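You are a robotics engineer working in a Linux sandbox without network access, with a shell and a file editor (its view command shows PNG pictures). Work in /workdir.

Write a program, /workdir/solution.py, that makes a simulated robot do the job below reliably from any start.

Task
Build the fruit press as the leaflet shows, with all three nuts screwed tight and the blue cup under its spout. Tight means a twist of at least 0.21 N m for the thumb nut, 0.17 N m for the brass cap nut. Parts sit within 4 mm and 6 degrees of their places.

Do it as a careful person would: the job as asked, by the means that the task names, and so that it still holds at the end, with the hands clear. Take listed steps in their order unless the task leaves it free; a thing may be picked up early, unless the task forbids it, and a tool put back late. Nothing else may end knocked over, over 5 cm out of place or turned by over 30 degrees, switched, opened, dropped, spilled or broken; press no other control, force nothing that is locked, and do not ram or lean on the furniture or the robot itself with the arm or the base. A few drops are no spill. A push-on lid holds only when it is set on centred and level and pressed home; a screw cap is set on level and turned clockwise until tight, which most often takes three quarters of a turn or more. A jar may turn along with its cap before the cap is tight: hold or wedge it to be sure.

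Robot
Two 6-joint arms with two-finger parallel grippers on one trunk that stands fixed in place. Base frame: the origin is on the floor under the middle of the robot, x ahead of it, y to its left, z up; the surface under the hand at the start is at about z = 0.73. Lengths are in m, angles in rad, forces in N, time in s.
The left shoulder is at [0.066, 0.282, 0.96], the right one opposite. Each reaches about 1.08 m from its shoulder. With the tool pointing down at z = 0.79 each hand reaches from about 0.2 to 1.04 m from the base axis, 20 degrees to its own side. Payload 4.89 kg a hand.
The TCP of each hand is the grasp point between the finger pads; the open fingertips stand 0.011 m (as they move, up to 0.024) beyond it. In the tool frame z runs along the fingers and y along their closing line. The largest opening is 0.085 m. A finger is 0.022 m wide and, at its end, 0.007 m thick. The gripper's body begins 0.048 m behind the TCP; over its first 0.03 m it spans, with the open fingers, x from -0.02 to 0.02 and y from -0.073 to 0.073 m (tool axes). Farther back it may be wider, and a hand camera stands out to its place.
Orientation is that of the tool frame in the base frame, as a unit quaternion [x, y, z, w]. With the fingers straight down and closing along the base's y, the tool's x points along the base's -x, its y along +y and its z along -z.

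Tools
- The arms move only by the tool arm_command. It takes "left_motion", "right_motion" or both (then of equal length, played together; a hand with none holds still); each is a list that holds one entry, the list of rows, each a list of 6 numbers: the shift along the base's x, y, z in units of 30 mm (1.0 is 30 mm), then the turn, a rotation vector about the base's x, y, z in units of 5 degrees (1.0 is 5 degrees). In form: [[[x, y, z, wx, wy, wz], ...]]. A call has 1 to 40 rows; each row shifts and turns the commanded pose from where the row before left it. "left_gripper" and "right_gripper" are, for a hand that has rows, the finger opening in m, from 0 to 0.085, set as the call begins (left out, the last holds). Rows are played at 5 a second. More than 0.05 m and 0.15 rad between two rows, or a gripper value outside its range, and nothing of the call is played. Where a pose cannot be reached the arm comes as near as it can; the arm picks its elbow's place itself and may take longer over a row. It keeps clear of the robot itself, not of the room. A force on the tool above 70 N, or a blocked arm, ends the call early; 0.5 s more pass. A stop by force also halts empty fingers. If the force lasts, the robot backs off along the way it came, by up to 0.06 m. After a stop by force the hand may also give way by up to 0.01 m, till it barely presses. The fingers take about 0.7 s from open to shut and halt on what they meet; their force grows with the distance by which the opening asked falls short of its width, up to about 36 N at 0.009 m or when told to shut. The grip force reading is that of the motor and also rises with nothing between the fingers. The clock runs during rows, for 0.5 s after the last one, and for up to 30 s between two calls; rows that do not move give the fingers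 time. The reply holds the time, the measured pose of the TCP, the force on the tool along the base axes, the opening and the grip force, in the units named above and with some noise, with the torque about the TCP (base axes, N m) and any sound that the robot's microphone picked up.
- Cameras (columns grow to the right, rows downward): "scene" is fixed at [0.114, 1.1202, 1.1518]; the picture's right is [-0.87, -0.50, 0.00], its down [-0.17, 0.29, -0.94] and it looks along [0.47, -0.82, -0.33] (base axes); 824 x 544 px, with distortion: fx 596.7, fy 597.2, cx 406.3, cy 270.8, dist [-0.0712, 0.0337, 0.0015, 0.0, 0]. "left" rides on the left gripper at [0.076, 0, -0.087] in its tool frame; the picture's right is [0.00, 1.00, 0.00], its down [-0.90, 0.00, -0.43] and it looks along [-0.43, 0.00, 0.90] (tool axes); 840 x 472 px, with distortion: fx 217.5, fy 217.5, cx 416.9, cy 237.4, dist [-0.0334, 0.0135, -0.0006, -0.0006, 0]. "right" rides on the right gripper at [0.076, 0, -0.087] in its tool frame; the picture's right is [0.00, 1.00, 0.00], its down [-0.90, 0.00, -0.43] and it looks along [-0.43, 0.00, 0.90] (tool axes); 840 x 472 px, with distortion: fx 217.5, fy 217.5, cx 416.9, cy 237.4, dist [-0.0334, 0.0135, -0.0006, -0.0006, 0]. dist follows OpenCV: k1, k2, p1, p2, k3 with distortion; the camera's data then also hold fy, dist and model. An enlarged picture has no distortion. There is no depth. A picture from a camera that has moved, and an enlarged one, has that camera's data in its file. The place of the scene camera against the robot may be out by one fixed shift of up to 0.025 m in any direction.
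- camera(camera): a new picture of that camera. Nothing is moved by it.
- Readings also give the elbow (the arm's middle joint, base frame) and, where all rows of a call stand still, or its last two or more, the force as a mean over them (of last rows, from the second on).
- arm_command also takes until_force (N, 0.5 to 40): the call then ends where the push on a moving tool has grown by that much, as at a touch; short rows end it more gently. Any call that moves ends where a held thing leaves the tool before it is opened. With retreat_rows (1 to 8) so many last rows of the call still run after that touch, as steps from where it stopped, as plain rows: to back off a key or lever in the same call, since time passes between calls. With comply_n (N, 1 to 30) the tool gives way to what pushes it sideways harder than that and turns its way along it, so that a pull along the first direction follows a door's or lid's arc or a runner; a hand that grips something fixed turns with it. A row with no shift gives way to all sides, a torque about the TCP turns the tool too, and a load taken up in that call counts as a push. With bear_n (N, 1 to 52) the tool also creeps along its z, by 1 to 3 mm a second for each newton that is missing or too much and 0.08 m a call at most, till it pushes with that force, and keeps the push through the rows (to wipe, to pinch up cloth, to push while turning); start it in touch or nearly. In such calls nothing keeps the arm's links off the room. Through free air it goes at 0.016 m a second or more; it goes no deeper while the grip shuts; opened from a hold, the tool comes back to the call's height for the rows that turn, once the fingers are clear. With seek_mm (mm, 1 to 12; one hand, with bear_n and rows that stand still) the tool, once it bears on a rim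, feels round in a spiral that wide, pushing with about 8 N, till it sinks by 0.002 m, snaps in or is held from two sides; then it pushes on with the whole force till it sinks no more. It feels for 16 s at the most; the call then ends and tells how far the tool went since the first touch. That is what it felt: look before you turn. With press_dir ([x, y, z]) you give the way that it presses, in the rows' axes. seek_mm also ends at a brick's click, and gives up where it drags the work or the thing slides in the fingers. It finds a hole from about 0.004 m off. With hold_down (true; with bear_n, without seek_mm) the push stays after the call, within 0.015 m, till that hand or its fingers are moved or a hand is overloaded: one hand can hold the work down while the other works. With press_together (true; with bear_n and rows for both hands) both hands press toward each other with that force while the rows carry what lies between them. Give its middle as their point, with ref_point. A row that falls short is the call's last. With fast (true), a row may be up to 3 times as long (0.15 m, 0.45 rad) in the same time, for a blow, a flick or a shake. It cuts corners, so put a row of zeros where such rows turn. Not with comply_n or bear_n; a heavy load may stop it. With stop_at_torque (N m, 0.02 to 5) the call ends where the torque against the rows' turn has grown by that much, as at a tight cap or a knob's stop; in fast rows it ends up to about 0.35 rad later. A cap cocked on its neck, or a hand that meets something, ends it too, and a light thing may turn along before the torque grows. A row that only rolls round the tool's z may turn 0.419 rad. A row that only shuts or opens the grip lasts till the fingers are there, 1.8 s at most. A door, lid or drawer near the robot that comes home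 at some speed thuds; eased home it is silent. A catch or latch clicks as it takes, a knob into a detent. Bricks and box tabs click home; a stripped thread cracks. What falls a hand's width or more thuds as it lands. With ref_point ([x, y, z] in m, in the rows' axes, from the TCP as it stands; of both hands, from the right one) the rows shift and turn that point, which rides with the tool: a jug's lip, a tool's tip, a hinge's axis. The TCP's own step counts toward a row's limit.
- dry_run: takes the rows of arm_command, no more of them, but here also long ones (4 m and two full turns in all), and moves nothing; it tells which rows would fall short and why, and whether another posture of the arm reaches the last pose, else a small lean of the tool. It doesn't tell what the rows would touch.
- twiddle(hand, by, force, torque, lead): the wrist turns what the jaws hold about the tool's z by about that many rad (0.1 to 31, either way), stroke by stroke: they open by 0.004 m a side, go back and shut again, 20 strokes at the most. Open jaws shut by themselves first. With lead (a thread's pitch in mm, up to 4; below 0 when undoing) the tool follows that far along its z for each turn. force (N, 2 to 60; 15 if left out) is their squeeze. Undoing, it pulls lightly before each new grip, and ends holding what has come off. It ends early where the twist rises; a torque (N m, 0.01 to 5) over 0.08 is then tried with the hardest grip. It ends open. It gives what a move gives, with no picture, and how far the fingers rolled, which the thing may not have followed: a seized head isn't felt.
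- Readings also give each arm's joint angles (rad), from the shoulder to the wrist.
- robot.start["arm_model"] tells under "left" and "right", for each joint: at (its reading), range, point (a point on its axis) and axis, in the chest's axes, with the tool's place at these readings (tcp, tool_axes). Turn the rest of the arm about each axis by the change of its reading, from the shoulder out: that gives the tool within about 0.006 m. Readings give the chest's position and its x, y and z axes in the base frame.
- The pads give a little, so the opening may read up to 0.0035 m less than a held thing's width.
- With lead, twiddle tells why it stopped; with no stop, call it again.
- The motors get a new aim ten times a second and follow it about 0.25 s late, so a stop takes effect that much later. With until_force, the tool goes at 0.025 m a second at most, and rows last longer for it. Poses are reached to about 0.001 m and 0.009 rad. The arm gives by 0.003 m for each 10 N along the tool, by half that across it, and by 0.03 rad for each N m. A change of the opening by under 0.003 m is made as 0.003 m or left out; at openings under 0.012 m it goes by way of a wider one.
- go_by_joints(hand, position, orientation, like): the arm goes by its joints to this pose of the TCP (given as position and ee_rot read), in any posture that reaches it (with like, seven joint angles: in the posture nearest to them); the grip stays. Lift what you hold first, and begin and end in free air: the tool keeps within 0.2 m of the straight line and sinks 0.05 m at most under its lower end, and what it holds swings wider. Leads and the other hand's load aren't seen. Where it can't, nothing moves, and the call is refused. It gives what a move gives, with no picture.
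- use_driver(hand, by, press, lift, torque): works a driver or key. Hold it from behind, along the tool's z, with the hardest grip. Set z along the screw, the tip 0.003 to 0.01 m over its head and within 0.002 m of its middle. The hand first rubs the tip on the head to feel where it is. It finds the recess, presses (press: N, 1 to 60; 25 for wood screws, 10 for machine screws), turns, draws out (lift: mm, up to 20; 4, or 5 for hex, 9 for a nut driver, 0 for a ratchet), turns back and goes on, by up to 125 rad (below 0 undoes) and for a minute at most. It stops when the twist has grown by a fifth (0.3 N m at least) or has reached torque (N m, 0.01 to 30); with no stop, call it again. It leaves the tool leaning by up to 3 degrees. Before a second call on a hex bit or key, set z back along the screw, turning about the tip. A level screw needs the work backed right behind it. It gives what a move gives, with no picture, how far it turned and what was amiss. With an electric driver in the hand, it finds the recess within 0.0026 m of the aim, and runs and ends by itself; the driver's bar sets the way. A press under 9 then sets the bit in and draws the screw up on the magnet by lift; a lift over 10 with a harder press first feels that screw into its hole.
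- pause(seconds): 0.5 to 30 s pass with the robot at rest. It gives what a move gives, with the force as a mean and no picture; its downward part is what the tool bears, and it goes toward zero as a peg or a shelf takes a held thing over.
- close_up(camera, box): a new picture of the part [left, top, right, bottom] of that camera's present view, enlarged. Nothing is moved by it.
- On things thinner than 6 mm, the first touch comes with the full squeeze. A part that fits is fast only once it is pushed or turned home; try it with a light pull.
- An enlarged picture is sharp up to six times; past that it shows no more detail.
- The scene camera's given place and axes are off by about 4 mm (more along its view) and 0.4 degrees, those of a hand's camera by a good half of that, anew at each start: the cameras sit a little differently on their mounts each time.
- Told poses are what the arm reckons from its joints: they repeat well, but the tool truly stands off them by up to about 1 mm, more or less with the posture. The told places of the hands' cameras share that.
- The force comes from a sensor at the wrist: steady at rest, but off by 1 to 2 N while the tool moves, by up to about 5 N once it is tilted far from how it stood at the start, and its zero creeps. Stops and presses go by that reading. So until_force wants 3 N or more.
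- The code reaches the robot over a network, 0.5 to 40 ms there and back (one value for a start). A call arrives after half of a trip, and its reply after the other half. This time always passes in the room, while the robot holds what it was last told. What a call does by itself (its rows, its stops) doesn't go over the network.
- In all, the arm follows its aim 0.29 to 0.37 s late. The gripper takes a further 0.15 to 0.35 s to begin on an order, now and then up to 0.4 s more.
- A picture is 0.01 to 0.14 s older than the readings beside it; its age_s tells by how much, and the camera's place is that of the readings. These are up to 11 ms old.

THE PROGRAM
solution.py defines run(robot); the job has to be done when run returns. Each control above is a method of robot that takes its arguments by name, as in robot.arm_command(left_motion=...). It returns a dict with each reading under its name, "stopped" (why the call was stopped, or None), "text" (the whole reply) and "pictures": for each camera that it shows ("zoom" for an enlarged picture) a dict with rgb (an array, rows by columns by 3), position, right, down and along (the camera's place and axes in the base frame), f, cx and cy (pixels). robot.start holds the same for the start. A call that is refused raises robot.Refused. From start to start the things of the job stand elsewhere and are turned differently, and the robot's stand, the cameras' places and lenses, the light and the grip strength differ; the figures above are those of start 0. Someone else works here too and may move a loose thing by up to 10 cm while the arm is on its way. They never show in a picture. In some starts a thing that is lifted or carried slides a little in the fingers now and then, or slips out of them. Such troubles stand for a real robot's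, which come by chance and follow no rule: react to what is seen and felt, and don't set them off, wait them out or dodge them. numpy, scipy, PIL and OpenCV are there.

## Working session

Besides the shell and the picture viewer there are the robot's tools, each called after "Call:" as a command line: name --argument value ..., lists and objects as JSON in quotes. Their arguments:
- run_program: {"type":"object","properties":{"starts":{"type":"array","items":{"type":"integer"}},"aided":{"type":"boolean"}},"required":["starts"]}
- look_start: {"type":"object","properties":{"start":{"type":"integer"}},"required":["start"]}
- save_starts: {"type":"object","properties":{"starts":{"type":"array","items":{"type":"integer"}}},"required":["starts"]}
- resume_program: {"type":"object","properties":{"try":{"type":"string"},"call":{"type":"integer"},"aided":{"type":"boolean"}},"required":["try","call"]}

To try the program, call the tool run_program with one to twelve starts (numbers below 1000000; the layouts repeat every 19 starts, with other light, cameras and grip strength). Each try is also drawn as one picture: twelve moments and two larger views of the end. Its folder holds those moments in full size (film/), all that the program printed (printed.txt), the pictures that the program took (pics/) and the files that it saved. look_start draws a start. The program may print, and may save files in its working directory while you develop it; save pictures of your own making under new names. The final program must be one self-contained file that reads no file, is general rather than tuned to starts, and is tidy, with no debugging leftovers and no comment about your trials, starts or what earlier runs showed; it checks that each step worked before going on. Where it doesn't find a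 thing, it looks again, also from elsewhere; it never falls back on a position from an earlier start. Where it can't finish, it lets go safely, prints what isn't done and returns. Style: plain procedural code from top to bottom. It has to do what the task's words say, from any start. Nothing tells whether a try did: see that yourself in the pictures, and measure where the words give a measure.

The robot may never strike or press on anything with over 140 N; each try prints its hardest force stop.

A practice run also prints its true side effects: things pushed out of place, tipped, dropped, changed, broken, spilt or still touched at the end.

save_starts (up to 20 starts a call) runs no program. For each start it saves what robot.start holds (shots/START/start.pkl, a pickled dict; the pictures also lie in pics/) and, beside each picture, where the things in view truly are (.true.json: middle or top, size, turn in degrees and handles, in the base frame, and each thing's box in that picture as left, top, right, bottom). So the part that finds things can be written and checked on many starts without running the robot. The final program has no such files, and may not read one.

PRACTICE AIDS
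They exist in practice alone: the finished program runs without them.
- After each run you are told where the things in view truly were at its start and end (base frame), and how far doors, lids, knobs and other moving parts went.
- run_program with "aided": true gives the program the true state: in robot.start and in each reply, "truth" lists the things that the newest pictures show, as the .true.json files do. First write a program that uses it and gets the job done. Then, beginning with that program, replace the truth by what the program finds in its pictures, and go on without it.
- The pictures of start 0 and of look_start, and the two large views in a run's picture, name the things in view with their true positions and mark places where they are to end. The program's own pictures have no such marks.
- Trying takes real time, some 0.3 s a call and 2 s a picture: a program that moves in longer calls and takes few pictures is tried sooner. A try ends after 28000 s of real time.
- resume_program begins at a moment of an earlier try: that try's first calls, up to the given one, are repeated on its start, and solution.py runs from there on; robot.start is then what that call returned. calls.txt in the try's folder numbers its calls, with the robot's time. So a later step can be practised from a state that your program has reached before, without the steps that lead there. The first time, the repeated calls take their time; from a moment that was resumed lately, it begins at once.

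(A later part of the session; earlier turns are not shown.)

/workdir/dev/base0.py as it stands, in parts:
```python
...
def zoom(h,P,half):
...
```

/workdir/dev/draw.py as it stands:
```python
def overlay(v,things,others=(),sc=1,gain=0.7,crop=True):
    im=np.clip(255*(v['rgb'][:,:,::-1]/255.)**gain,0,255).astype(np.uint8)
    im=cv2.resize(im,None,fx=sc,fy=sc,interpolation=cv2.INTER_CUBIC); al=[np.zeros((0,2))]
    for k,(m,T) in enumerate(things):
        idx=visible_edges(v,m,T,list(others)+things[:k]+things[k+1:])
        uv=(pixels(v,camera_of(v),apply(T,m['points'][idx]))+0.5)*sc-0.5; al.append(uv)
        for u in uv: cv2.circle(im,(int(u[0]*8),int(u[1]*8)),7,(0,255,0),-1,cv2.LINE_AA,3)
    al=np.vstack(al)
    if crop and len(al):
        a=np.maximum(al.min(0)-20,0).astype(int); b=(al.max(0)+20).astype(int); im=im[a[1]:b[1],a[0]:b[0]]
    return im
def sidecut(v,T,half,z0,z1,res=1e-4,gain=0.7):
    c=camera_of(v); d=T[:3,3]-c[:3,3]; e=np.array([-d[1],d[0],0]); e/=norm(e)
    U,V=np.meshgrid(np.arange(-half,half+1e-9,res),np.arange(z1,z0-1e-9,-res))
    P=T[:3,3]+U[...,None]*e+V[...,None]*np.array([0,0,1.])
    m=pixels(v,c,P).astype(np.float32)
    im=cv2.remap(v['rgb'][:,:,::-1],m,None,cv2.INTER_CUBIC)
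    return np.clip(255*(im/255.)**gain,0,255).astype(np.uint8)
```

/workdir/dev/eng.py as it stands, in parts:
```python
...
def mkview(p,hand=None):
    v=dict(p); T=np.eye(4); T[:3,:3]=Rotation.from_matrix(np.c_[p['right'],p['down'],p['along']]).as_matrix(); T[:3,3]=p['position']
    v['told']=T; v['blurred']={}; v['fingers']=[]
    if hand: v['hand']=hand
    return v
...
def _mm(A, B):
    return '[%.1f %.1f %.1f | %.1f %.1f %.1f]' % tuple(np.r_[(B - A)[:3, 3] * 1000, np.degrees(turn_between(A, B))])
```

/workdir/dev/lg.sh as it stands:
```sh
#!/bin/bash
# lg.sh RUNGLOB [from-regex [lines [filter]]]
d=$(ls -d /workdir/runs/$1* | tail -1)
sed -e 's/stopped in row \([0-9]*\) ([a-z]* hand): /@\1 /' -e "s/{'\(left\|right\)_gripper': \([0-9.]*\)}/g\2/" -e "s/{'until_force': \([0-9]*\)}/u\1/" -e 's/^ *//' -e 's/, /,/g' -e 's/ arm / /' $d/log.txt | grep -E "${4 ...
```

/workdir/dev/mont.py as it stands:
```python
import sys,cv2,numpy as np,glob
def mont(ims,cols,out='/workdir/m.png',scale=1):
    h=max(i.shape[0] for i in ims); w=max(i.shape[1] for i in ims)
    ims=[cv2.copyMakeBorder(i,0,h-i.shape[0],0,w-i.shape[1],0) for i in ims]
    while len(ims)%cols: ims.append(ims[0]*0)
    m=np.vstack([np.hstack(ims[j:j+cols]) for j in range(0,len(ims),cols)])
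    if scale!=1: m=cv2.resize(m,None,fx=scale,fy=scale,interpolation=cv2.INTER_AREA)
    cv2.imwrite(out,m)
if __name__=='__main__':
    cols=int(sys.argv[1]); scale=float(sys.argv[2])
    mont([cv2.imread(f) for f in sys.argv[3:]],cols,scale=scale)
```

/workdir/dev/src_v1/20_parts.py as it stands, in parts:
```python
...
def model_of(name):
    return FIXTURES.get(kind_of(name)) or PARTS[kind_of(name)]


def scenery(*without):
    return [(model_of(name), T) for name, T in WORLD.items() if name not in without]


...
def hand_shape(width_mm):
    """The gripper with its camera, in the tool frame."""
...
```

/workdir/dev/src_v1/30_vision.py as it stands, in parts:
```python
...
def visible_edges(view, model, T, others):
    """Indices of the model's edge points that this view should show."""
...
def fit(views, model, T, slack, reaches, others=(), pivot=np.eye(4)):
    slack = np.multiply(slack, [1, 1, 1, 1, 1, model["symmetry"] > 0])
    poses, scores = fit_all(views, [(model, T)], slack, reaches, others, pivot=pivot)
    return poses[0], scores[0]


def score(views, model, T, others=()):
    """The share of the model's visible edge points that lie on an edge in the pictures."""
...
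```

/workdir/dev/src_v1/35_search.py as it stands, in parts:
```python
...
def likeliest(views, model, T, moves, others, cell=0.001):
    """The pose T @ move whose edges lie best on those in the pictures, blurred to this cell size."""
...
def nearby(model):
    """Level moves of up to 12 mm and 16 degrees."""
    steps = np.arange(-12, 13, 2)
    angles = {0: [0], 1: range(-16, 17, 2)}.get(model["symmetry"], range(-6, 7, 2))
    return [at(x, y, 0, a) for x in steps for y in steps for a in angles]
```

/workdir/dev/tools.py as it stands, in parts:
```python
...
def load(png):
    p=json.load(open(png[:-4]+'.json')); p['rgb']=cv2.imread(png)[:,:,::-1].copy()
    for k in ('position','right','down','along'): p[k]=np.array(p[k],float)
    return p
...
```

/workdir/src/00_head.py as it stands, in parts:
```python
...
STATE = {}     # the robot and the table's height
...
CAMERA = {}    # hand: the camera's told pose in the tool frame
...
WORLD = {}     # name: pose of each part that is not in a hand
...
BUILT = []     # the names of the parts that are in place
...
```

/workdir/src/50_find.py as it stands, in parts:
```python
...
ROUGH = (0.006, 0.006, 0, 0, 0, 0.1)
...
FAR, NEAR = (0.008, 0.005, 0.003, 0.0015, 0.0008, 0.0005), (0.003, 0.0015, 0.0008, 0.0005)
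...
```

View /workdir/m.png

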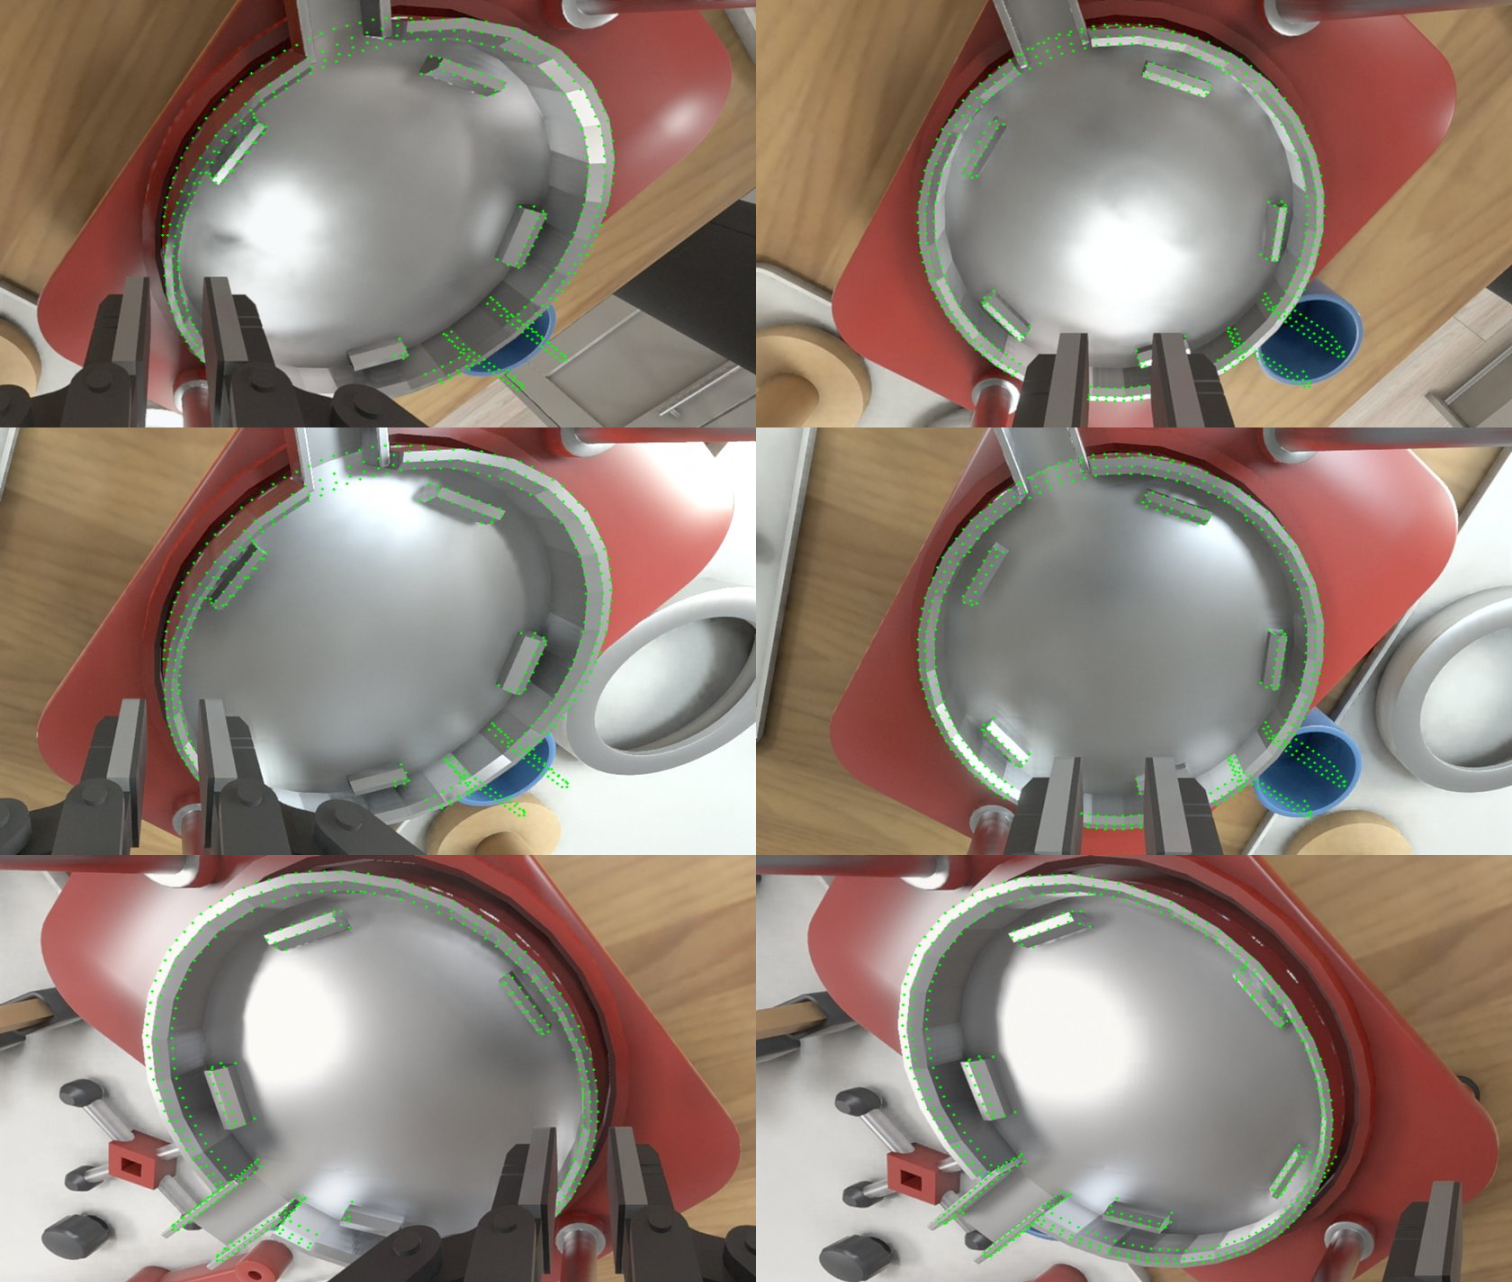

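```bash
cd /workdir; for s in 19 20 21 22 23 24 25 28; do echo "--- $s"; grep -E "^(stand|pan|table|floor|crossbar|handwheel|cap nut|thumb nut)" runs/027_start$s/log.txt | tr -d ' ' | tr '\n' ' '; echo; done; W=150 dev/lg.sh 027_start22 "STEP 0" 22; W=150 dev/lg.sh 027_start19 "STEP 0" 36 "^[^#]"
```

```text
--- 19
stand[0.5301,0.2539,0.7302]-169.91 floor[0.4384,0.636,0.7352]19.0 pan[0.6301,0.6193,0.7352]17.05 crossbar[0.6868,-0.0841,0.7352]80.52 handwheel[0.6034,0.0162,0.7352]80.45 capnut[0.5941,-0.1943,0.7352]0.0 thumbnut0[0.5677,-0.0795,0.7352]0.0 thumbnut1[0.45,-0.0954,0.7352]0.0 table730.19[1.30.41.6|-0.2-0.1-0.0][-1.0-0.2-2.1|-0.1-0.10.3] 
--- 20
stand[0.6714,0.1534,0.7288]-92.47 floor[0.5423,0.5526,0.7338]18.04 pan[0.7336,0.5324,0.7338]-89.69 crossbar[0.7791,-0.1814,0.7338]86.46 handwheel[0.6852,-0.0901,0.7338]86.45 capnut[0.6532,-0.1842,0.7338]0.0 thumbnut0[0.7079,-0.2873,0.7338]0.0 thumbnut1[0.6557,-0.2721,0.7338]0.0 table728.79[1.01.00.4|-0.00.0-0.1][0.70.40.3|-0.4-0.0-0.1] 
--- 21
stand[0.6699,0.2482,0.73]18.6 floor[0.5265,0.6748,0.735]21.55 pan[0.7198,0.6681,0.735]-84.27 crossbar[0.7835,-0.0648,0.735]90.14 handwheel[0.6857,0.0205,0.735]0.04 capnut[0.657,-0.1713,0.735]0.0 thumbnut0[0.7217,-0.0698,0.735]0.0 thumbnut1[0.5448,-0.2337,0.735]0.0 table729.99[-0.50.20.2|-0.20.3-0.0][-0.71.11.8|-0.20.00.0] 
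--- 22
stand[0.4549,0.1538,0.73]164.89 floor[0.3859,0.5573,0.735]14.84 pan[0.5759,0.5266,0.735]-92.79 crossbar[0.637,-0.1666,0.735]94.3 handwheel[0.5315,-0.0888,0.735]4.38 capnut[0.5105,-0.2772,0.735]0.0 thumbnut0[0.5813,-0.2087,0.735]0.0 thumbnut1[0.5874,-0.2744,0.735]0.0 table729.99[-1.7-0.80.1|-0.20.2-0.1][-0.20.91.2|0.10.1-0.0] 
--- 23
stand[0.5501,0.2435,0.7303]-91.1 floor[0.442,0.6522,0.7353]18.01 pan[0.6339,0.6323,0.7353]-88.67 crossbar[0.6849,-0.0656,0.7353]90.02 handwheel[0.5857,0.0195,0.7353]-0.05 capnut[0.5818,-0.1946,0.7353]0.0 thumbnut0[0.6205,-0.0957,0.7353]0.0 thumbnut1[0.6347,-0.1597,0.7353]0.0 table730.29[2.11.3-5.1|-0.30.1-0.1][0.31.41.8|0.00.0-0.0] 
--- 24
stand[0.615,0.2498,0.7301]-89.98 floor[0.4747,0.6704,0.7351]21.63 pan[0.6674,0.6656,0.7351]-83.83 crossbar[0.7299,-0.0832,0.7351]87.21 handwheel[0.6352,0.0067,0.7351]86.97 capnut[0.6006,-0.1676,0.7351]0.0 thumbnut0[0.6763,-0.1527,0.7351]0.0 thumbnut1[0.615,-0.2179,0.7351]0.0 table730.09[3.70.6-0.8|-0.1-0.20.0][0.3-0.2-0.5|0.00.20.1] 
--- 25
stand[0.6143,0.2006,0.7293]-90.12 floor[0.4912,0.6027,0.7343]17.7 pan[0.6826,0.5829,0.7343]126.05 crossbar[0.7283,-0.1591,0.7343]86.75 handwheel[0.6344,-0.0683,0.7343]86.61 capnut[0.5039,-0.0393,0.7343]0.0 thumbnut0[0.613,-0.1595,0.7343]0.0 thumbnut1[0.6125,-0.2725,0.7343]0.0 table729.29[-2.4-1.66.6|-0.10.00.1][-0.41.1-0.1|-0.1-0.2-0.0] 
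--- 28
stand[0.5043,0.3171,0.73]166.21 floor[0.3922,0.7032,0.735]17.53 pan[0.5837,0.6831,0.735]125.3 crossbar[0.629,-0.0229,0.735]87.85 handwheel[0.5336,0.0661,0.735]87.53 capnut[0.4843,-0.0208,0.735]0.0 thumbnut0[0.5139,-0.1245,0.735]0.0 thumbnut1[0.4787,-0.1853,0.735]0.0 table729.99[0.2-0.3-0.4|0.1-0.0-0.2][-0.50.40.6|0.0-0.2-0.1] 
STEP 0 after call 63 real 194
#64 164s r n=22  [0.4,-0.6597,1.1395] F [0.3,0.8,1.0] w 0.0851 0.0 
#65 168s l n=16 g0.085 [0.5316,0.2737,1.0001] F [0.0,0.1,0.0] w 0.0847 0.1 
== cup right call 66 rolls -0.01 0.45
#67 172s l n=16  [0.3996,0.66,1.1402] F [-0.4,-0.2,0.2] w 0.0847 0.1 
#68 178s r n=37 g0.076 [0.3008,0.249,0.9962] F [-0.1,0.1,0.1] w 0.0763 0.1 
#69 179s r n=11  [0.3007,0.2535,0.9932] F [0.3,0.4,-0.1] w 0.0763 0.0 
SETBACK the right was held up on its way call 69
#70 186s r n=31  [0.4008,-0.6595,1.1388] F [0.2,0.2,0.1] w 0.0759 0.1 
#71 190s l n=16 g0.085 [0.5326,0.275,1.0003] F [-0.2,-0.5,0.4] w 0.0847 0.1 
== cup right call 72 rolls -0.01 0.45
#73 194s l n=16  [0.4013,0.6606,1.1391] F [0.5,-0.2,-0.2] w 0.0847 0.2 
#74 201s r n=37 g0.076 [0.3004,0.2577,0.9977] F [0.5,0.7,0.9] w 0.0759 0.0 
#75 202s r n=10  [0.3006,0.2575,0.9979] F [0.2,0.9,0.7] w 0.0759 0.0 
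SETBACK the right was held up on its way call 75
#76 208s r n=31  [0.4002,-0.6606,1.1412] F [0.2,0.6,0.4] w 0.0759 0.0 
#77 212s l n=16 g0.085 [0.5329,0.2739,0.9995] F [0.1,-0.6,0.0] w 0.0847 0.1 
== cup right call 78 rolls -0.01 0.45
#79 217s l n=16  [0.3996,0.6606,1.1408] F [-0.2,-0.4,0.0] w 0.0847 0.1 
#80 223s r n=37 g0.076 [0.2997,0.2568,0.9983] F [0.0,0.0,0.0] w 0.0759 0.0 
#81 224s r n=10  [0.2999,0.2565,0.9985] F [-0.1,-0.1,0.1] w 0.0759 0.1 
SETBACK the right was held up on its way call 81
#82 231s r n=31  [0.3998,-0.6589,1.1395] F [-0.1,0.3,-0.1] w 0.0759 0.0 
STEP 0 after call 40 real 141
tray reaches in by 12.72
measured stand [-0.1 -0.2 -0.2 | -0.1 -0.1 -0.0] 0.66 z -0.17
levelled [-0.3 -0.1 -0.0 | 0.0 0.0 -0.0] 0.66
at grip [0.3 -0.2 2.1 | -0.1 -0.1 -0.3]
measured stand [0.8 -2.0 -1.0 | -1.0 -0.2 0.1] 0.66 z 0.03
levelled [0.6 -1.9 -0.9 | -0.9 -0.1 0.1] 0.66
tray reaches in by 3.55
measured stand [0.3 -0.1 0.1 | -0.1 -0.1 -0.0] 0.66 z 0.12
levelled [0.0 -0.0 0.3 | 0.0 0.0 -0.0] 0.65
at grip [0.3 0.4 2.0 | 0.0 -0.2 -0.1]
measured stand [0.4 -2.2 -1.6 | -1.1 -0.1 -0.1] 0.66 z 0.21
levelled [0.2 -2.1 -1.6 | -1.0 0.0 -0.1] 0.66
tray reaches in by 0.51
measured stand [0.2 -0.1 -0.1 | -0.1 -0.1 0.0] 0.65 z -0.06
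levelled [-0.1 -0.0 0.1 | 0.0 0.0 0.0] 0.65
at grip [0.3 0.3 2.0 | 0.2 0.1 -0.2]
measured stand [0.9 -1.8 -1.4 | -1.0 -0.5 0.1] 0.65 z -0.08
levelled [0.5 -1.7 -1.3 | -0.9 -0.3 0.1] 0.64
SETBACK the cup's place could not be cleared call 91
tray reaches in by 0.51
measured stand [0.3 -0.2 0.0 | -0.1 -0.1 -0.0] 0.67 z 0.05
levelled [0.0 -0.1 0.2 | 0.0 0.0 -0.0] 0.67
at grip [0.4 0.2 1.7 | 0.0 0.0 0.2]
measured stand [1.0 -1.9 -1.1 | -0.8 -0.3 -0.2] 0.66 z 0.1
levelled [0.7 -1.8 -1.0 | -0.8 -0.2 -0.2] 0.66
tray reaches in by 0.51
measured stand [0.3 -0.2 0.1 | -0.1 -0.1 -0.0] 0.66 z 0.1
levelled [-0.0 -0.1 0.2 | 0.0 0.0 -0.0] 0.65
at grip [0.1 -0.3 2.5 | -0.1 -0.4 -0.2]
measured stand [0.2 -1.8 -0.8 | -0.7 -0.1 -0.0] 0.66 z 0.22
levelled [-0.1 -1.6 -0.7 | -0.6 0.1 -0.0] 0.66
tray reaches in by 0.51
measured stand [0.2 -0.1 0.1 | -0.1 -0.1 -0.0] 0.67 z 0.08
levelled [-0.1 -0.0 0.2 | 0.0 0.0 -0.0] 0.66
at grip [0.1 -0.5 2.3 | -0.1 -0.1 0.2]
measured stand [0.6 -1.5 -0.8 | -0.6 -0.1 0.1] 0.66 z 0.22
```

```bash
cd /workdir; W=150 dev/lg.sh 027_start19 "tray reaches" 14 "^(#|tray)"; grep -l -i "dry" runs/*/log.txt dev/*.py; ls runs/027_start21/ov | sed -n 1,14p | tr '\n' ' '; python dev/mont.py 2 0.9 runs/027_start21/ov/007[0-3]_{holdpan,setpan}*.jpg runs/027_start21/ov/*room*
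```

```text
tray reaches in by 12.72
#44 111s l n=8 g0.026 [0.5317,0.242,1.0583] F [0.3,1.0,0.2] w 0.0256 0.1 
#46 113s l n=7 g0.026 [0.5444,0.1733,1.008] F [0.4,0.8,0.4] w 0.0256 0.1 
#48 116s l n=2  [0.5445,0.173,0.9911] F [0.5,0.9,0.6] w 0.0256 0.0 
#49 124s l n=40 u4 [0.5444,0.1727,0.8355] F [0.0,0.4,0.4] w 0.0256 0.0 
#50 126s l n=4 u4 [0.5444,0.1728,0.8279] F [0.5,0.9,0.5] w 0.0256 0.0 
#51 127s l n=2 g0.0 [0.5444,0.1737,0.8279] F [-0.5,3.3,0.4] w 0.0076 30.5 
#52 130s l n=7  [0.5465,0.1627,0.8277] F [-3.0,18.1,1.6] w 0.0076 30.6 
#53 132s l n=2 g0.026 [0.5465,0.1628,0.8277] F [0.6,0.5,0.1] w 0.0264 0.0 
#54 136s l n=20  [0.5471,0.1571,1.0102] F [-0.1,0.8,-0.2] w 0.0264 0.1 
#56 138s l n=7 g0.026 [0.5352,0.2259,1.0598] F [0.2,-0.1,0.1] w 0.0264 0.1 
#58 142s l n=9  [0.5561,0.3659,1.0005] F [0.0,-0.1,0.3] w 0.0264 0.0 
#59 144s l n=2 g0.085 [0.5561,0.3658,1.0005] F [0.4,0.0,0.4] w 0.0852 0.0 
tray reaches in by 3.55
#61 147s l n=8 g0.026 [0.5343,0.2307,1.0578] F [0.4,0.6,0.5] w 0.026 0.0 
0043_room_0.jpg 0047_mcup_0.jpg 0047_mcup_1.jpg 0053_holdcup_0.jpg 0061_mcup_0.jpg 0061_mcup_1.jpg 0065_mpan_0.jpg 0065_mpan_1.jpg 0071_holdpan_0.jpg 0073_setpan_0.jpg 0073_setpan_1.jpg 0081_mpan_0.jpg 0081_mpan_1.jpg 0093_mpan_0.jpg 
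```

View /workdir/m.png

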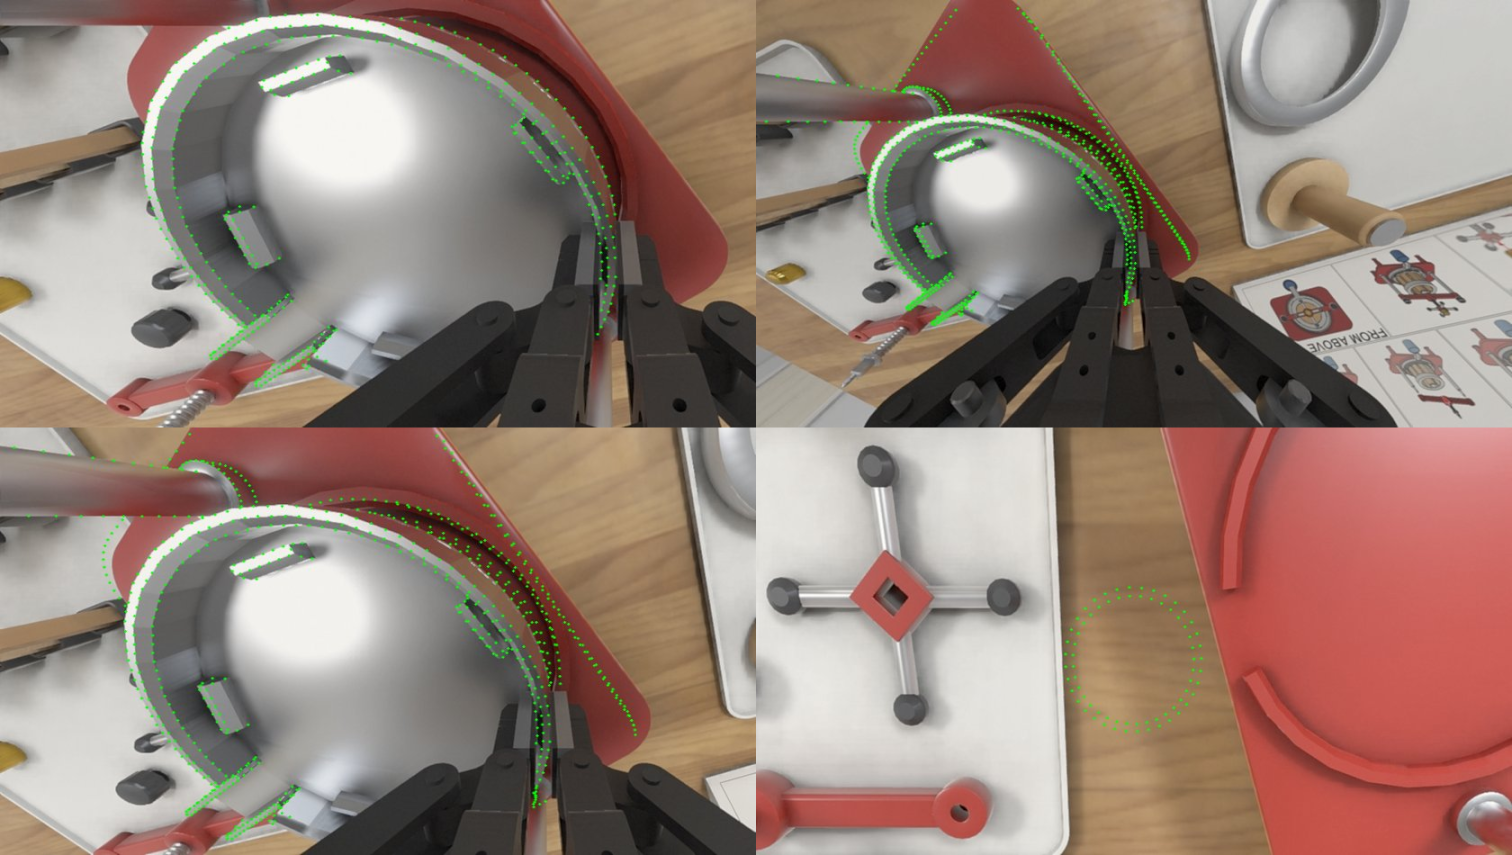

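```bash
cd /workdir; W=140 dev/lg.sh 027_start21 "STEP 0" 26; cd dev; cat >> eng.py <<'EOF'
def rdir(run): return glob.glob('/workdir/runs/%s*'%run)[0]
def restore(run,k):
    d=pickle.load(open(rdir(run)+'/state%02d.pkl'%k,'rb'))
    for n in ('AIM','BASE','LENS','BALANCE','CAMERA','MOUNT','WORLD','HELD','HOME','LOST'): globals()[n].clear(); globals()[n].update(d.get(n,{}))
    BUILT[:]=d['BUILT']; STATE.update(d['STATE']); return d
def pview(run,n,hand='left',width=85):
    v=mkview(load(rdir(run)+'/pics/%03d_zoom.png'%n),hand)
    v['fingers']=[(hand_shape(width),v['told']@inv(CAMERA[hand]))]; return v
def mm(A,B): return _mm(A,B)
def keep(*a): pass
_N=[0]
EOF
ls ../runs/027_start21/pics | sed -n '30,70p' | grep png | tr '\n' ' '; python -c "
from eng import *
restore('027_start21',0)
ims=[]
for n in (43,53,59,61):
    v=pview('027_start21',n); ims.append(overlay(v,[(model_of('stand'),WORLD['stand'])],crop=False))
mont(ims,2,scale=0.8)"
```

```text
STEP 0 after call 40 real 149
#41 106s r n=24  [0.4,-0.6595,1.1386] F [0.5,0.5,0.2] w 0.0604 0.0 
#42 111s l n=23 g0.085 [0.7543,0.1298,0.9992] F [0.2,-0.8,1.0] w 0.0851 0.1 
== cup left call 43 rolls 0.11 -1.02
#44 116s l n=18 g0.076 [0.4787,0.5316,0.8804] F [0.1,-0.8,0.8] w 0.076 0.1 
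#46 118s l n=7 g0.076 [0.5137,0.4708,0.8299] F [0.2,-0.1,0.4] w 0.076 0.0 
measured cup [-0.1 0.5 -0.2 | 0.2 0.0 -0.0] 0.88 z 4.8
levelled [-0.1 0.3 -0.2 | 0.0 0.0 -0.0] 0.88
#48 120s l n=2  [0.5136,0.4707,0.8125] F [0.0,0.1,1.5] w 0.076 0.1 
#49 122s l n=8 u4 [0.5143,0.4713,0.7903] F [0.3,0.1,0.3] w 0.076 0.0 
at grip [0.6 0.4 0.3 | 0.1 0.3 -0.2]
#50 124s l n=2 g0.052 [0.5144,0.4712,0.7904] F [-0.1,-0.1,0.5] w 0.0576 15.6 
#51 126s l n=5  [0.514,0.4709,0.8198] F [-0.2,0.2,-0.9] w 0.0576 16.2 
#52 132s l n=25  [0.7101,0.1289,0.8102] F [0.1,0.1,-0.5] w 0.0572 14.9 
hold [0.1 -0.1 -0.3 | -0.3 -0.1 -0.0] 0.82 [0.1 -0.1 -0.3 | -0.3 -0.1 -0.0] 0.82
#54 133s l n=2  [0.7105,0.1287,0.7981] F [0.0,-0.4,-0.3] w 0.0572 14.6 
#55 134s l n=2  [0.71,0.1291,0.7894] F [0.3,-0.6,0.0] w 0.0572 14.5 
#56 136s l n=6 u4 [0.71,0.1289,0.7859] F [-0.4,-0.5,1.7] w 0.0572 14.8 @4 TOUCH
down [0.0 0.1 -0.0 | -0.1 0.1 -0.0]
#57 137s l n=2 g0.076 [0.71,0.1289,0.7859] F [-0.2,-0.5,0.9] w 0.0764 0.1 
#58 139s l n=6  [0.7097,0.129,0.8258] F [0.8,-0.8,0.0] w 0.0764 0.1 
#60 142s l n=9 g0.076 [0.776,0.1515,0.8762] F [-0.2,-0.3,-0.6] w 0.0764 0.0 
measured cup [-0.2 0.4 -0.0 | -0.1 -0.1 -0.0] 0.85 z -0.01
levelled [-0.3 0.4 0.0 | 0.0 0.0 -0.0] 0.85
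misfit cup 0.14
STEP 1 after call 61 real 203
== pan left call 61 rolls -2.56 -0.36
032_zoom.png 036_zoom.png 039_zoom.png 040_zoom.png 043_zoom.png 044_zoom.png 047_zoom.png 048_zoom.png 050_zoom.png 051_zoom.png 055_zoom.png 058_zoom.png 060_zoom.png 068_zoom.png 075_zoom.png 077_zoom.png 080_zoom.png 082_zoom.png 089_zoom.png 090_zoom.png 092_zoom.png Traceback (most recent call last):
  File "<string>", line 6, in <module>
    v=pview('027_start21',n); ims.append(overlay(v,[(model_of('stand'),WORLD['stand'])],crop=False))
  File "/workdir/dev/eng.py", line 29, in pview
    v=mkview(load(rdir(run)+'/pics/%03d_zoom.png'%n),hand)
             ~~~~^^^^^^^^^^^^^^^^^^^^^^^^^^^^^^^^^^^
  File "/workdir/dev/tools.py", line 5, in load
    p=json.load(open(png[:-4]+'.json')); p['rgb']=cv2.imread(png)[:,:,::-1].copy()
                ~~~~^^^^^^^^^^^^^^^^^^
FileNotFoundError: [Errno 2] No such file or directory: '/workdir/runs/027_start21/pics/053_zoom.json'
```

View /workdir/m.png

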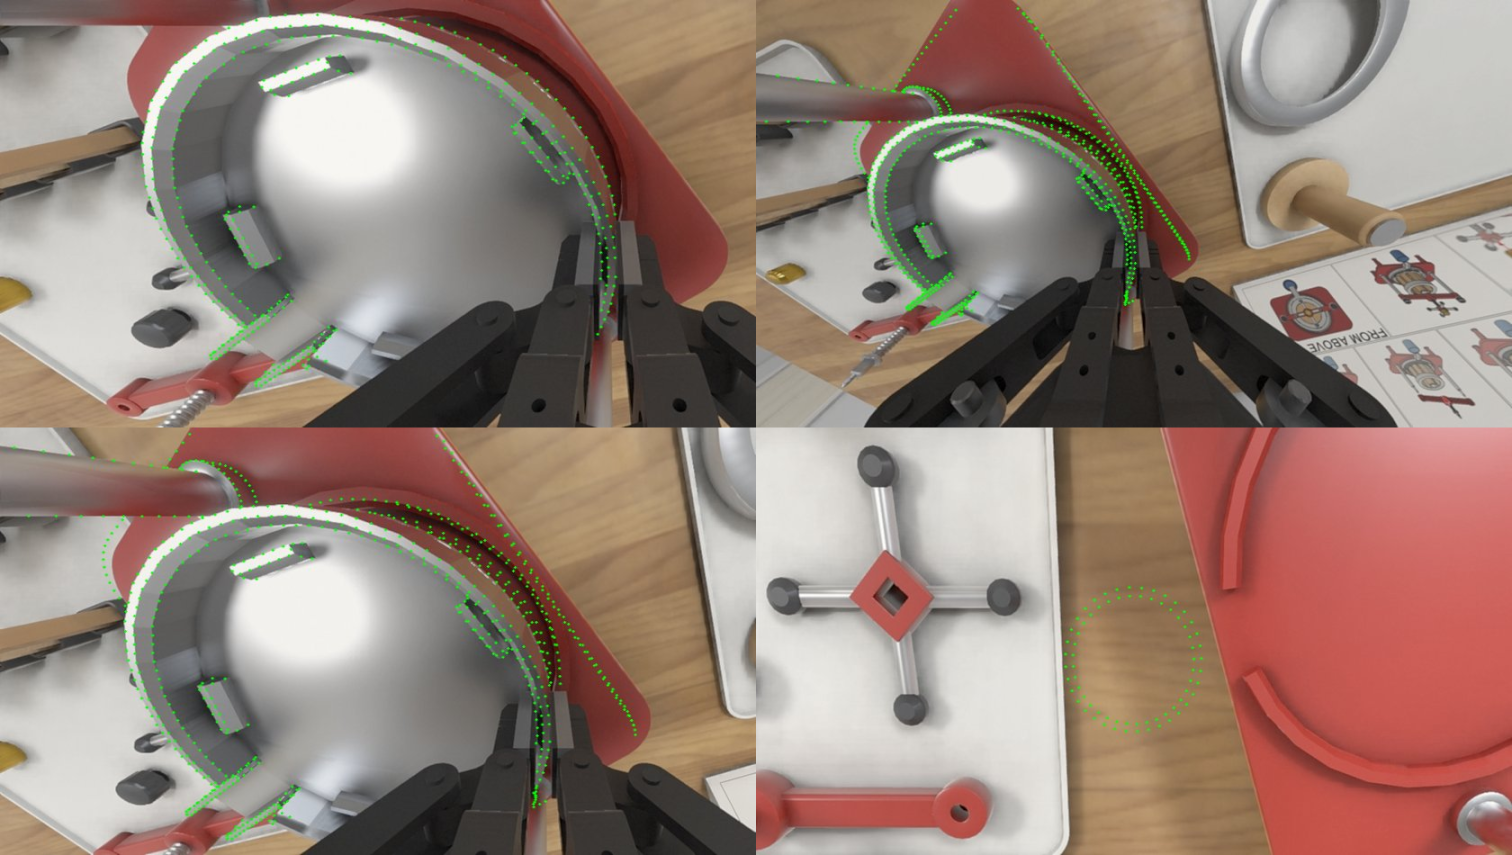

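```bash
cd /workdir/dev; ls ../runs/027_start21/pics/*.png | wc -l; cat ../runs/027_start21/pics/043_zoom.json | tr -d ' \n' | cut -c1-500; echo; python -c "
from eng import *
restore('027_start21',0)
S=WORLD['stand']
for f in sorted(glob.glob(rdir('027_start21')+'/pics/*zoom.png'))[:34]:
    n=int(f.split('/')[-1][:3]); v=pview('027_start21',n,width=40)
    m=model_of('stand'); k=len(visible_edges(v,m,S,scenery('stand')))
    if k>60:
        T,q=fit([v],m,likeliest([v],m,S,nearby(m),[]),ROUGH,FAR,scenery('stand'))
        print(n,np.round(v['position'],3),k,mm(S,T),round(q,2),round(score([v],m,S),2))
"
```

```text
111
{"position":[0.4463,-0.0945,0.9683],"right":[-0.4139,0.9103,0.0005],"down":[0.8195,0.3725,0.4355],"along":[0.3962,0.1806,-0.9002],"f":1299.9,"cx":431.0,"cy":260.4,"age_s":0.045}

10 [0.818 0.335 1.109] 274 [0.1 -0.1 0.0 | 0.0 0.0 0.1] 0.7 0.68
11 [0.818 0.335 1.109] 639 [0.0 0.2 0.0 | 0.0 0.0 -0.0] 0.7 0.7
14 [0.71  0.329 1.109] 201 [0.0 -0.1 0.0 | 0.0 0.0 0.1] 0.73 0.73
15 [0.71  0.329 1.109] 860 [-0.2 -0.1 0.0 | 0.0 0.0 -0.1] 0.72 0.69
17 [0.719 0.22  1.109] 151 [0.1 0.1 0.0 | 0.0 0.0 0.0] 0.79 0.76
18 [0.719 0.22  1.109] 727 [0.2 -0.0 0.0 | 0.0 0.0 0.1] 0.73 0.72
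21 [0.608 0.149 1.109] 211 [-0.0 -0.1 0.0 | 0.0 0.0 -0.0] 0.69 0.67
22 [0.608 0.149 1.109] 857 [-0.0 -0.0 0.0 | 0.0 0.0 0.0] 0.68 0.68
25 [0.492 0.223 1.109] 306 [0.0 0.1 0.0 | 0.0 0.0 0.0] 0.69 0.69
26 [0.492 0.223 1.109] 649 [-0.1 -0.3 0.0 | 0.0 0.0 -0.0] 0.67 0.65
29 [0.639 0.248 1.147] 795 [0.0 0.1 0.0 | 0.0 0.0 -0.0] 0.69 0.69
32 [0.639 0.548 1.147] 582 [0.3 0.2 0.0 | 0.0 0.0 -0.1] 0.69 0.67
36 [ 0.638 -0.05   1.145] 580 [-3.2 2.5 0.0 | 0.0 0.0 0.0] 0.62 0.23
55 [0.679 0.13  1.086] 259 [0.1 -0.2 0.0 | 0.0 0.0 0.1] 0.61 0.61
89 [0.621 0.344 0.952] 486 [0.7 4.2 0.0 | 0.0 0.0 2.1] 0.36 0.11
90 [0.621 0.344 0.952] 578 [0.7 4.1 0.0 | 0.0 0.0 2.0] 0.41 0.18
92 [0.621 0.344 0.952] 548 [0.8 4.3 0.0 | 0.0 0.0 2.1] 0.39 0.13
98 [0.626 0.344 0.958] 464 [1.0 4.4 0.0 | 0.0 0.0 2.1] 0.43 0.14
101 [0.649 0.41  1.005] 531 [0.9 4.2 0.0 | 0.0 0.0 2.1] 0.42 0.15
```

```bash
cd /workdir; W=120 dev/lg.sh 027_start20 "== stave" 200 "^(==|misfit|down|SETB)" | awk '/== hoop/{exit} {printf "%s; ", $0} /misfit/{print ""}' | sed 's/ left call/ L/; s/rolls//' | cut -c1-170; W=135 dev/lg.sh 027_start20 "== hoop" 34 "^([^#]|#.*(u10|u4|held))"
```

```text
== stave 9 L 101  -1.04 -1.42; down [0.1 -0.5 -0.1 | 0.2 0.1 0.3]; misfit stave 9 0.24; 
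== stave 8 L 122  -0.97 1.14; down [0.2 -0.3 0.3 | -0.3 0.1 0.4]; misfit stave 8 0.13; 
== stave 4 L 142  -1.09 -0.83; down [0.8 0.2 0.0 | 0.2 0.2 0.5]; misfit stave 4 0.07; 
== stave 7 L 162  -0.91 0.54; down [0.1 -0.4 0.3 | -0.1 0.2 0.4]; misfit stave 7 0.26; 
== stave 3 L 182  -1.02 -0.23; down [0.7 0.2 0.2 | -0.0 0.2 0.6]; misfit stave 3 0.17; 
== stave 6 L 202  -0.85 0.41; down [-0.1 -0.6 0.4 | -0.2 0.4 0.5]; misfit stave 6 0.13; 
== stave 2 L 222  -0.96 -0.08; down [0.0 0.2 0.3 | -0.2 0.2 0.3]; misfit stave 2 0.07; 
== stave 5 L 242  -0.8 1.07; down [0.0 -0.7 0.2 | -0.1 0.0 0.2]; misfit stave 5 0.09; 
== stave 1 L 262  -0.91 -0.72; down [0.1 -0.3 0.4 | 0.2 0.1 0.2]; misfit stave 1 0.19; 
== stave 0 L 282  -0.85 -1.39; down [0.3 0.3 0.6 | 0.2 0.0 -0.0]; misfit stave 0 0.06; 
== hoop left call 302 rolls -0.0 -0.83
measured hoop [-0.5 -0.1 -0.1 | -0.0 -0.2 0.0] 0.65 z 4.94
levelled [-0.6 -0.1 0.0 | 0.0 0.0 0.0] 0.65
#309 513s l n=6 u4 [0.6011,0.4277,0.768] F [0.7,0.6,-0.8] w 0.0261 0.0 
at grip [-0.0 0.1 0.1 | -0.0 0.2 -0.1]
hold [-0.6 0.5 0.5 | -0.4 -0.2 -0.0] 0.72 [-0.6 0.5 0.5 | -0.4 -0.2 0.0] 0.72
support floor [0.1 -0.1 0.0 | 0.0 0.0 0.2] 0.57
#318 526s l n=12 u10 [0.7169,0.1824,0.9209] F [0.6,1.2,-2.0] w 0.0171 31.7 @8 TOUCH
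down [0.0 0.0 7.2 | -0.1 -0.0 0.1]
hold [0.0 -0.9 0.9 | -1.2 0.3 0.0] 0.46 [-0.6 -0.9 2.9 | -2.3 1.9 0.0] 0.72
support floor [-0.2 -0.6 0.0 | 0.0 0.0 -0.1] 0.58
#325 532s l n=12 u10 [0.7167,0.1812,0.9238] F [0.7,0.8,-2.2] w 0.0171 31.8 @8 TOUCH
down [0.5 -0.1 10.4 | 0.0 0.2 0.2]
hold [-0.4 0.7 1.0 | -0.7 0.6 0.0] 0.71 [-0.4 0.7 1.0 | -0.7 0.6 -0.0] 0.71
support floor [-0.0 0.3 0.0 | 0.0 0.0 0.1] 0.53
#332 539s l n=11 u10 [0.7171,0.1807,0.9213] F [0.7,1.3,-2.3] w 0.0171 31.6 @8 TOUCH
down [0.3 0.9 8.1 | 0.4 0.0 0.1]
hold [-0.5 -0.3 1.0 | -0.3 0.5 0.0] 0.72 [-0.5 -0.3 1.0 | -0.2 0.5 0.0] 0.72
support floor [-0.2 -1.0 0.0 | 0.0 0.0 -0.0] 0.54
#339 546s l n=11 u10 [0.7165,0.1818,0.9201] F [0.3,3.1,-0.6] w 0.0171 32.0 @8 TOUCH
down [0.8 1.3 7.5 | 0.3 -0.0 -0.0]
hold [0.3 -0.7 1.1 | -1.1 0.1 -0.0] 0.72 [0.3 -0.7 1.1 | -1.1 0.1 -0.0] 0.72
support floor [0.2 -0.2 0.0 | 0.0 0.0 0.0] 0.52
#346 552s l n=12 u10 [0.7175,0.1812,0.9198] F [0.4,1.6,-1.6] w 0.0171 32.3 @8 TOUCH
down [0.6 1.0 7.6 | 0.4 0.3 -0.0]
hold [-0.1 0.4 1.0 | -0.8 0.2 -0.0] 0.7 [-0.1 0.4 1.0 | -0.8 0.2 -0.0] 0.7
support floor [-0.1 0.2 0.0 | 0.0 0.0 0.2] 0.53
#353 559s l n=12 u10 [0.7159,0.1798,0.9209] F [0.3,2.3,-1.2] w 0.0171 32.2 @8 TOUCH
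down [0.9 1.2 9.1 | 0.2 0.2 -0.2]
SETBACK the hoop does not go down to its place call 353
hold [1.1 0.0 -0.3 | 0.2 -1.6 -0.2] 0.67 [1.1 0.0 -0.3 | 0.2 -1.6 -0.2] 0.67
#358 569s l n=12 u10 [0.604,0.4263,0.7659] F [0.8,0.4,0.0] w 0.0171 31.7 @11 TOUCH
down [0.7 -0.5 -0.3 | -0.1 -0.0 -0.3]
== hoop left call 360 rolls -0.01 -0.82
measured hoop [0.0 -0.3 0.5 | 0.1 -0.0 0.0] 0.38 z 5.28
```

```bash
cd /workdir; W=135 dev/lg.sh 027_start24 "== floor" 16 "^([^#]|#.*(u10|u4|held))";  W=135 dev/lg.sh 027_start24 "== hoop" 26 "^([^#]|#.*(u10|u4|held))"; W=160 dev/lg.sh 027_start24 "== plunger" 90 "^(==|misfit|down|SETB|twidd|measured (cap|thumb)|spot|#.*held)"
```

```text
== floor left call 81 rolls -0.04 1.65
measured floor [-0.7 -0.1 0.1 | 0.2 0.5 0.9] 0.27 z 5.12
levelled [-0.1 -0.2 -0.5 | 0.0 0.0 0.9] 0.25
SETBACK the floor is not where it should be call 85
found again floor [561.66 648.37 735.09]
== floor left call 88 rolls -0.05 -1.5
measured floor [-0.3 0.3 0.1 | 0.0 0.0 -0.2] 0.54 z 5.1
levelled [-0.3 0.3 0.1 | 0.0 0.0 -0.2] 0.54
#94 186s l n=6 u4 [0.5874,0.5927,0.7717] F [0.4,-0.7,0.7] w 0.0112 0.1 @6 TOUCH
at grip [0.2 -0.4 -0.2 | -0.3 -0.2 0.2]
hold [-0.4 -0.2 0.2 | -0.1 -0.5 0.1] 0.53 [-0.4 -0.2 0.2 | -0.1 -0.5 0.1] 0.53
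support pan [-0.3 0.4 0.0 | 0.0 0.0 0.1] 0.68
#103 201s l n=9 u10 [0.5551,0.251,0.8407] F [0.7,-1.1,-0.1] w 0.0056 28.4 @9 TOUCH
down [0.2 0.4 -0.4 | -0.1 0.1 0.1]
measured floor [0.7 0.3 -0.0 | -0.2 -0.1 -0.0] 0.45 z 73.96
levelled [0.7 0.3 0.1 | 0.0 0.0 0.0] 0.45
misfit floor 0.19
== hoop left call 321 rolls -0.06 -0.82
measured hoop [-0.7 -0.1 0.1 | 0.0 -0.2 -0.0] 0.71 z 5.1
levelled [-0.7 -0.1 0.1 | 0.0 0.0 -0.0] 0.71
#328 542s l n=6 u4 [0.5753,0.4499,0.7693] F [-0.1,-0.6,0.6] w 0.026 0.0 
at grip [0.3 0.1 0.0 | 0.2 0.1 -0.1]
#331 546s l n=22  [0.5754,0.45,0.9446] F [-0.1,-0.2,-0.7] w 0.0 24.1 @6 the held thing left the tool
SETBACK the hoop is not in the fingers any more call 331
found again hoop [582.56 467.58 735.09]
== hoop left call 334 rolls 0.07 -0.94
measured hoop [-0.6 -0.7 2.6 | -2.1 -0.3 -0.0] 0.67 z 7.64
#340 561s l n=6 u4 [0.5555,0.5141,0.7702] F [0.3,-0.1,0.6] w 0.0264 0.0 
at grip [0.1 0.3 0.3 | 0.0 0.0 0.3]
hold [-0.3 -0.6 -2.0 | -0.5 -0.5 0.0] 0.69 [-0.3 -0.6 -2.0 | -0.5 -0.5 -0.0] 0.69
support floor [-0.3 -0.5 0.0 | 0.0 0.0 0.0] 0.58
#349 574s l n=11 u10 [0.6598,0.2814,0.9255] F [0.2,-0.4,-0.7] w 0.0163 29.6 @8 TOUCH
down [0.2 -0.0 8.2 | -0.1 -0.0 -0.1]
hold [-0.5 -0.2 2.1 | -2.0 1.2 0.0] 0.7 [-0.5 -0.3 2.1 | -2.0 1.2 0.0] 0.7
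support floor [0.1 0.2 0.0 | 0.0 0.0 0.2] 0.55
#356 580s l n=11 u10 [0.6597,0.2811,0.9269] F [-0.6,-0.5,-1.8] w 0.0163 29.8 @7 TOUCH
down [0.3 0.4 9.7 | -0.3 0.2 -0.4]
hold [0.2 -0.6 1.4 | -1.5 0.5 0.0] 0.72 [0.2 -0.6 1.4 | -1.5 0.5 -0.0] 0.72
support floor [0.1 -0.3 0.0 | 0.0 0.0 -0.0] 0.51
#363 587s l n=12 u10 [0.6601,0.2801,0.9258] F [-0.4,-0.9,-1.8] w 0.0168 30.0 @8 TOUCH
down [0.5 0.8 8.8 | -0.0 0.0 -0.4]
hold [-0.4 -0.4 2.8 | -2.1 1.8 0.1] 0.7 [-0.4 -0.4 2.8 | -2.1 1.8 0.1] 0.7
support floor [0.2 0.4 0.0 | 0.0 0.0 0.3] 0.5
#370 594s l n=12 u10 [0.6583,0.2802,0.9177] F [-0.4,-1.3,1.7] w 0.0168 30.1 @11 TOUCH
== plunger left call 411 rolls -0.06 0.07
down [0.0 -0.6 0.2 | 0.0 0.1 -0.1]
misfit plunger 0.14
== crossbar left call 432 rolls -0.35 -0.72
down [0.2 0.0 -0.6 | -0.1 -0.2 0.2]
misfit crossbar 0.16
== thumb nut 0 left call 452 rolls 0.07 -0.13
measured thumb nut 0 [-0.1 1.6 0.3 | -0.1 0.9 0.0] 0.52 z 5.25
down [0.2 0.2 7.8 | 0.2 -0.0 0.3]
twiddled [-1.1 0.4 4.3 | -0.0 0.7 -139.8] [-0.01,-0.12,-0.01] None
twiddled [-0.4 0.6 1.4 | 1.0 -0.9 -139.3] [0.03,0.02,0.0] None
twiddled [-0.3 0.2 0.9 | -0.4 -0.0 23.4] [0.08,0.01,-0.01] 'the twist at the wrist rose to the torque asked for'
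measured thumb nut 0 [-1.3 0.1 0.1 | -0.2 1.6 -0.0] 0.56 z 220.42
misfit thumb nut 0 0.16
== thumb nut 1 left call 476 rolls -0.09 -0.02
measured thumb nut 1 [-0.1 1.5 0.2 | 0.4 0.6 0.0] 0.47 z 5.23
down [-1.1 0.6 8.2 | -0.0 0.2 0.1]
twiddled [0.8 1.1 3.5 | 2.1 -0.4 -149.7] [-0.01,-0.01,-0.01] None
twiddled [0.4 1.2 0.2 | 2.1 0.7 -149.4] [-0.01,-0.05,0.0] None
twiddled [-2.0 -0.0 -0.3 | 0.5 1.5 31.3] [0.14,-0.02,-0.01] 'the twist at the wrist rose to the torque asked for'
measured thumb nut 1 [-1.1 0.5 0.1 | 0.5 1.0 -0.0] 0.57 z 220.39
misfit thumb nut 1 0.2
spot [ 0.68 -0.07] 0.0
down [-0.1 0.2 -0.1 | 0.3 -0.0 -0.2]
== handwheel left call 518 rolls -0.28 -0.72
down [-0.4 0.2 -0.6 | 0.4 -0.1 -0.1]
misfit handwheel 0.17
== cap nut left call 539 rolls -0.13 0.07
measured cap nut [0.6 0.6 -0.9 | 0.6 -0.8 -0.0] 0.6 z 4.11
down [0.1 0.1 4.8 | 0.5 0.3 0.2]
twiddled [1.1 0.2 3.1 | 1.1 -0.7 -150.4] [0.09,-0.04,0.02] None
twiddled [0.9 0.1 1.2 | 0.6 -0.3 -150.1] [0.06,0.02,0.01] None
twiddled [-0.2 0.1 1.0 | -0.2 -0.5 4.0] [0.01,0.0,0.0] 'the twist at the wrist rose to the torque asked for'
measured cap nut [0.5 -0.6 -2.2 | -1.4 0.3 -0.0] 0.64 z 286.76
misfit cap nut 0.63
SETBACK the cap nut cannot be taken again call 562
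== cap nut left call 562 rolls 0.06 0.06
measured cap nut [-1.1 -0.1 1.3 | -0.6 0.8 0.0] 0.63 z 287.91
#570 1406s l n=5  [0.6164,0.2499,1.0768] F [0.6,-0.5,-0.6] w 0.0 21.4 @5 the held thing left the tool
SETBACK the cap nut is not in the fingers any more call 570
SETBACK the cap nut is nowhere to be seen call 615
SETBACK the cap nut is nowhere to be seen call 659
SETBACK the cap nut is nowhere to be seen call 704
SETBACK the cap nut is nowhere to be seen call 748
```

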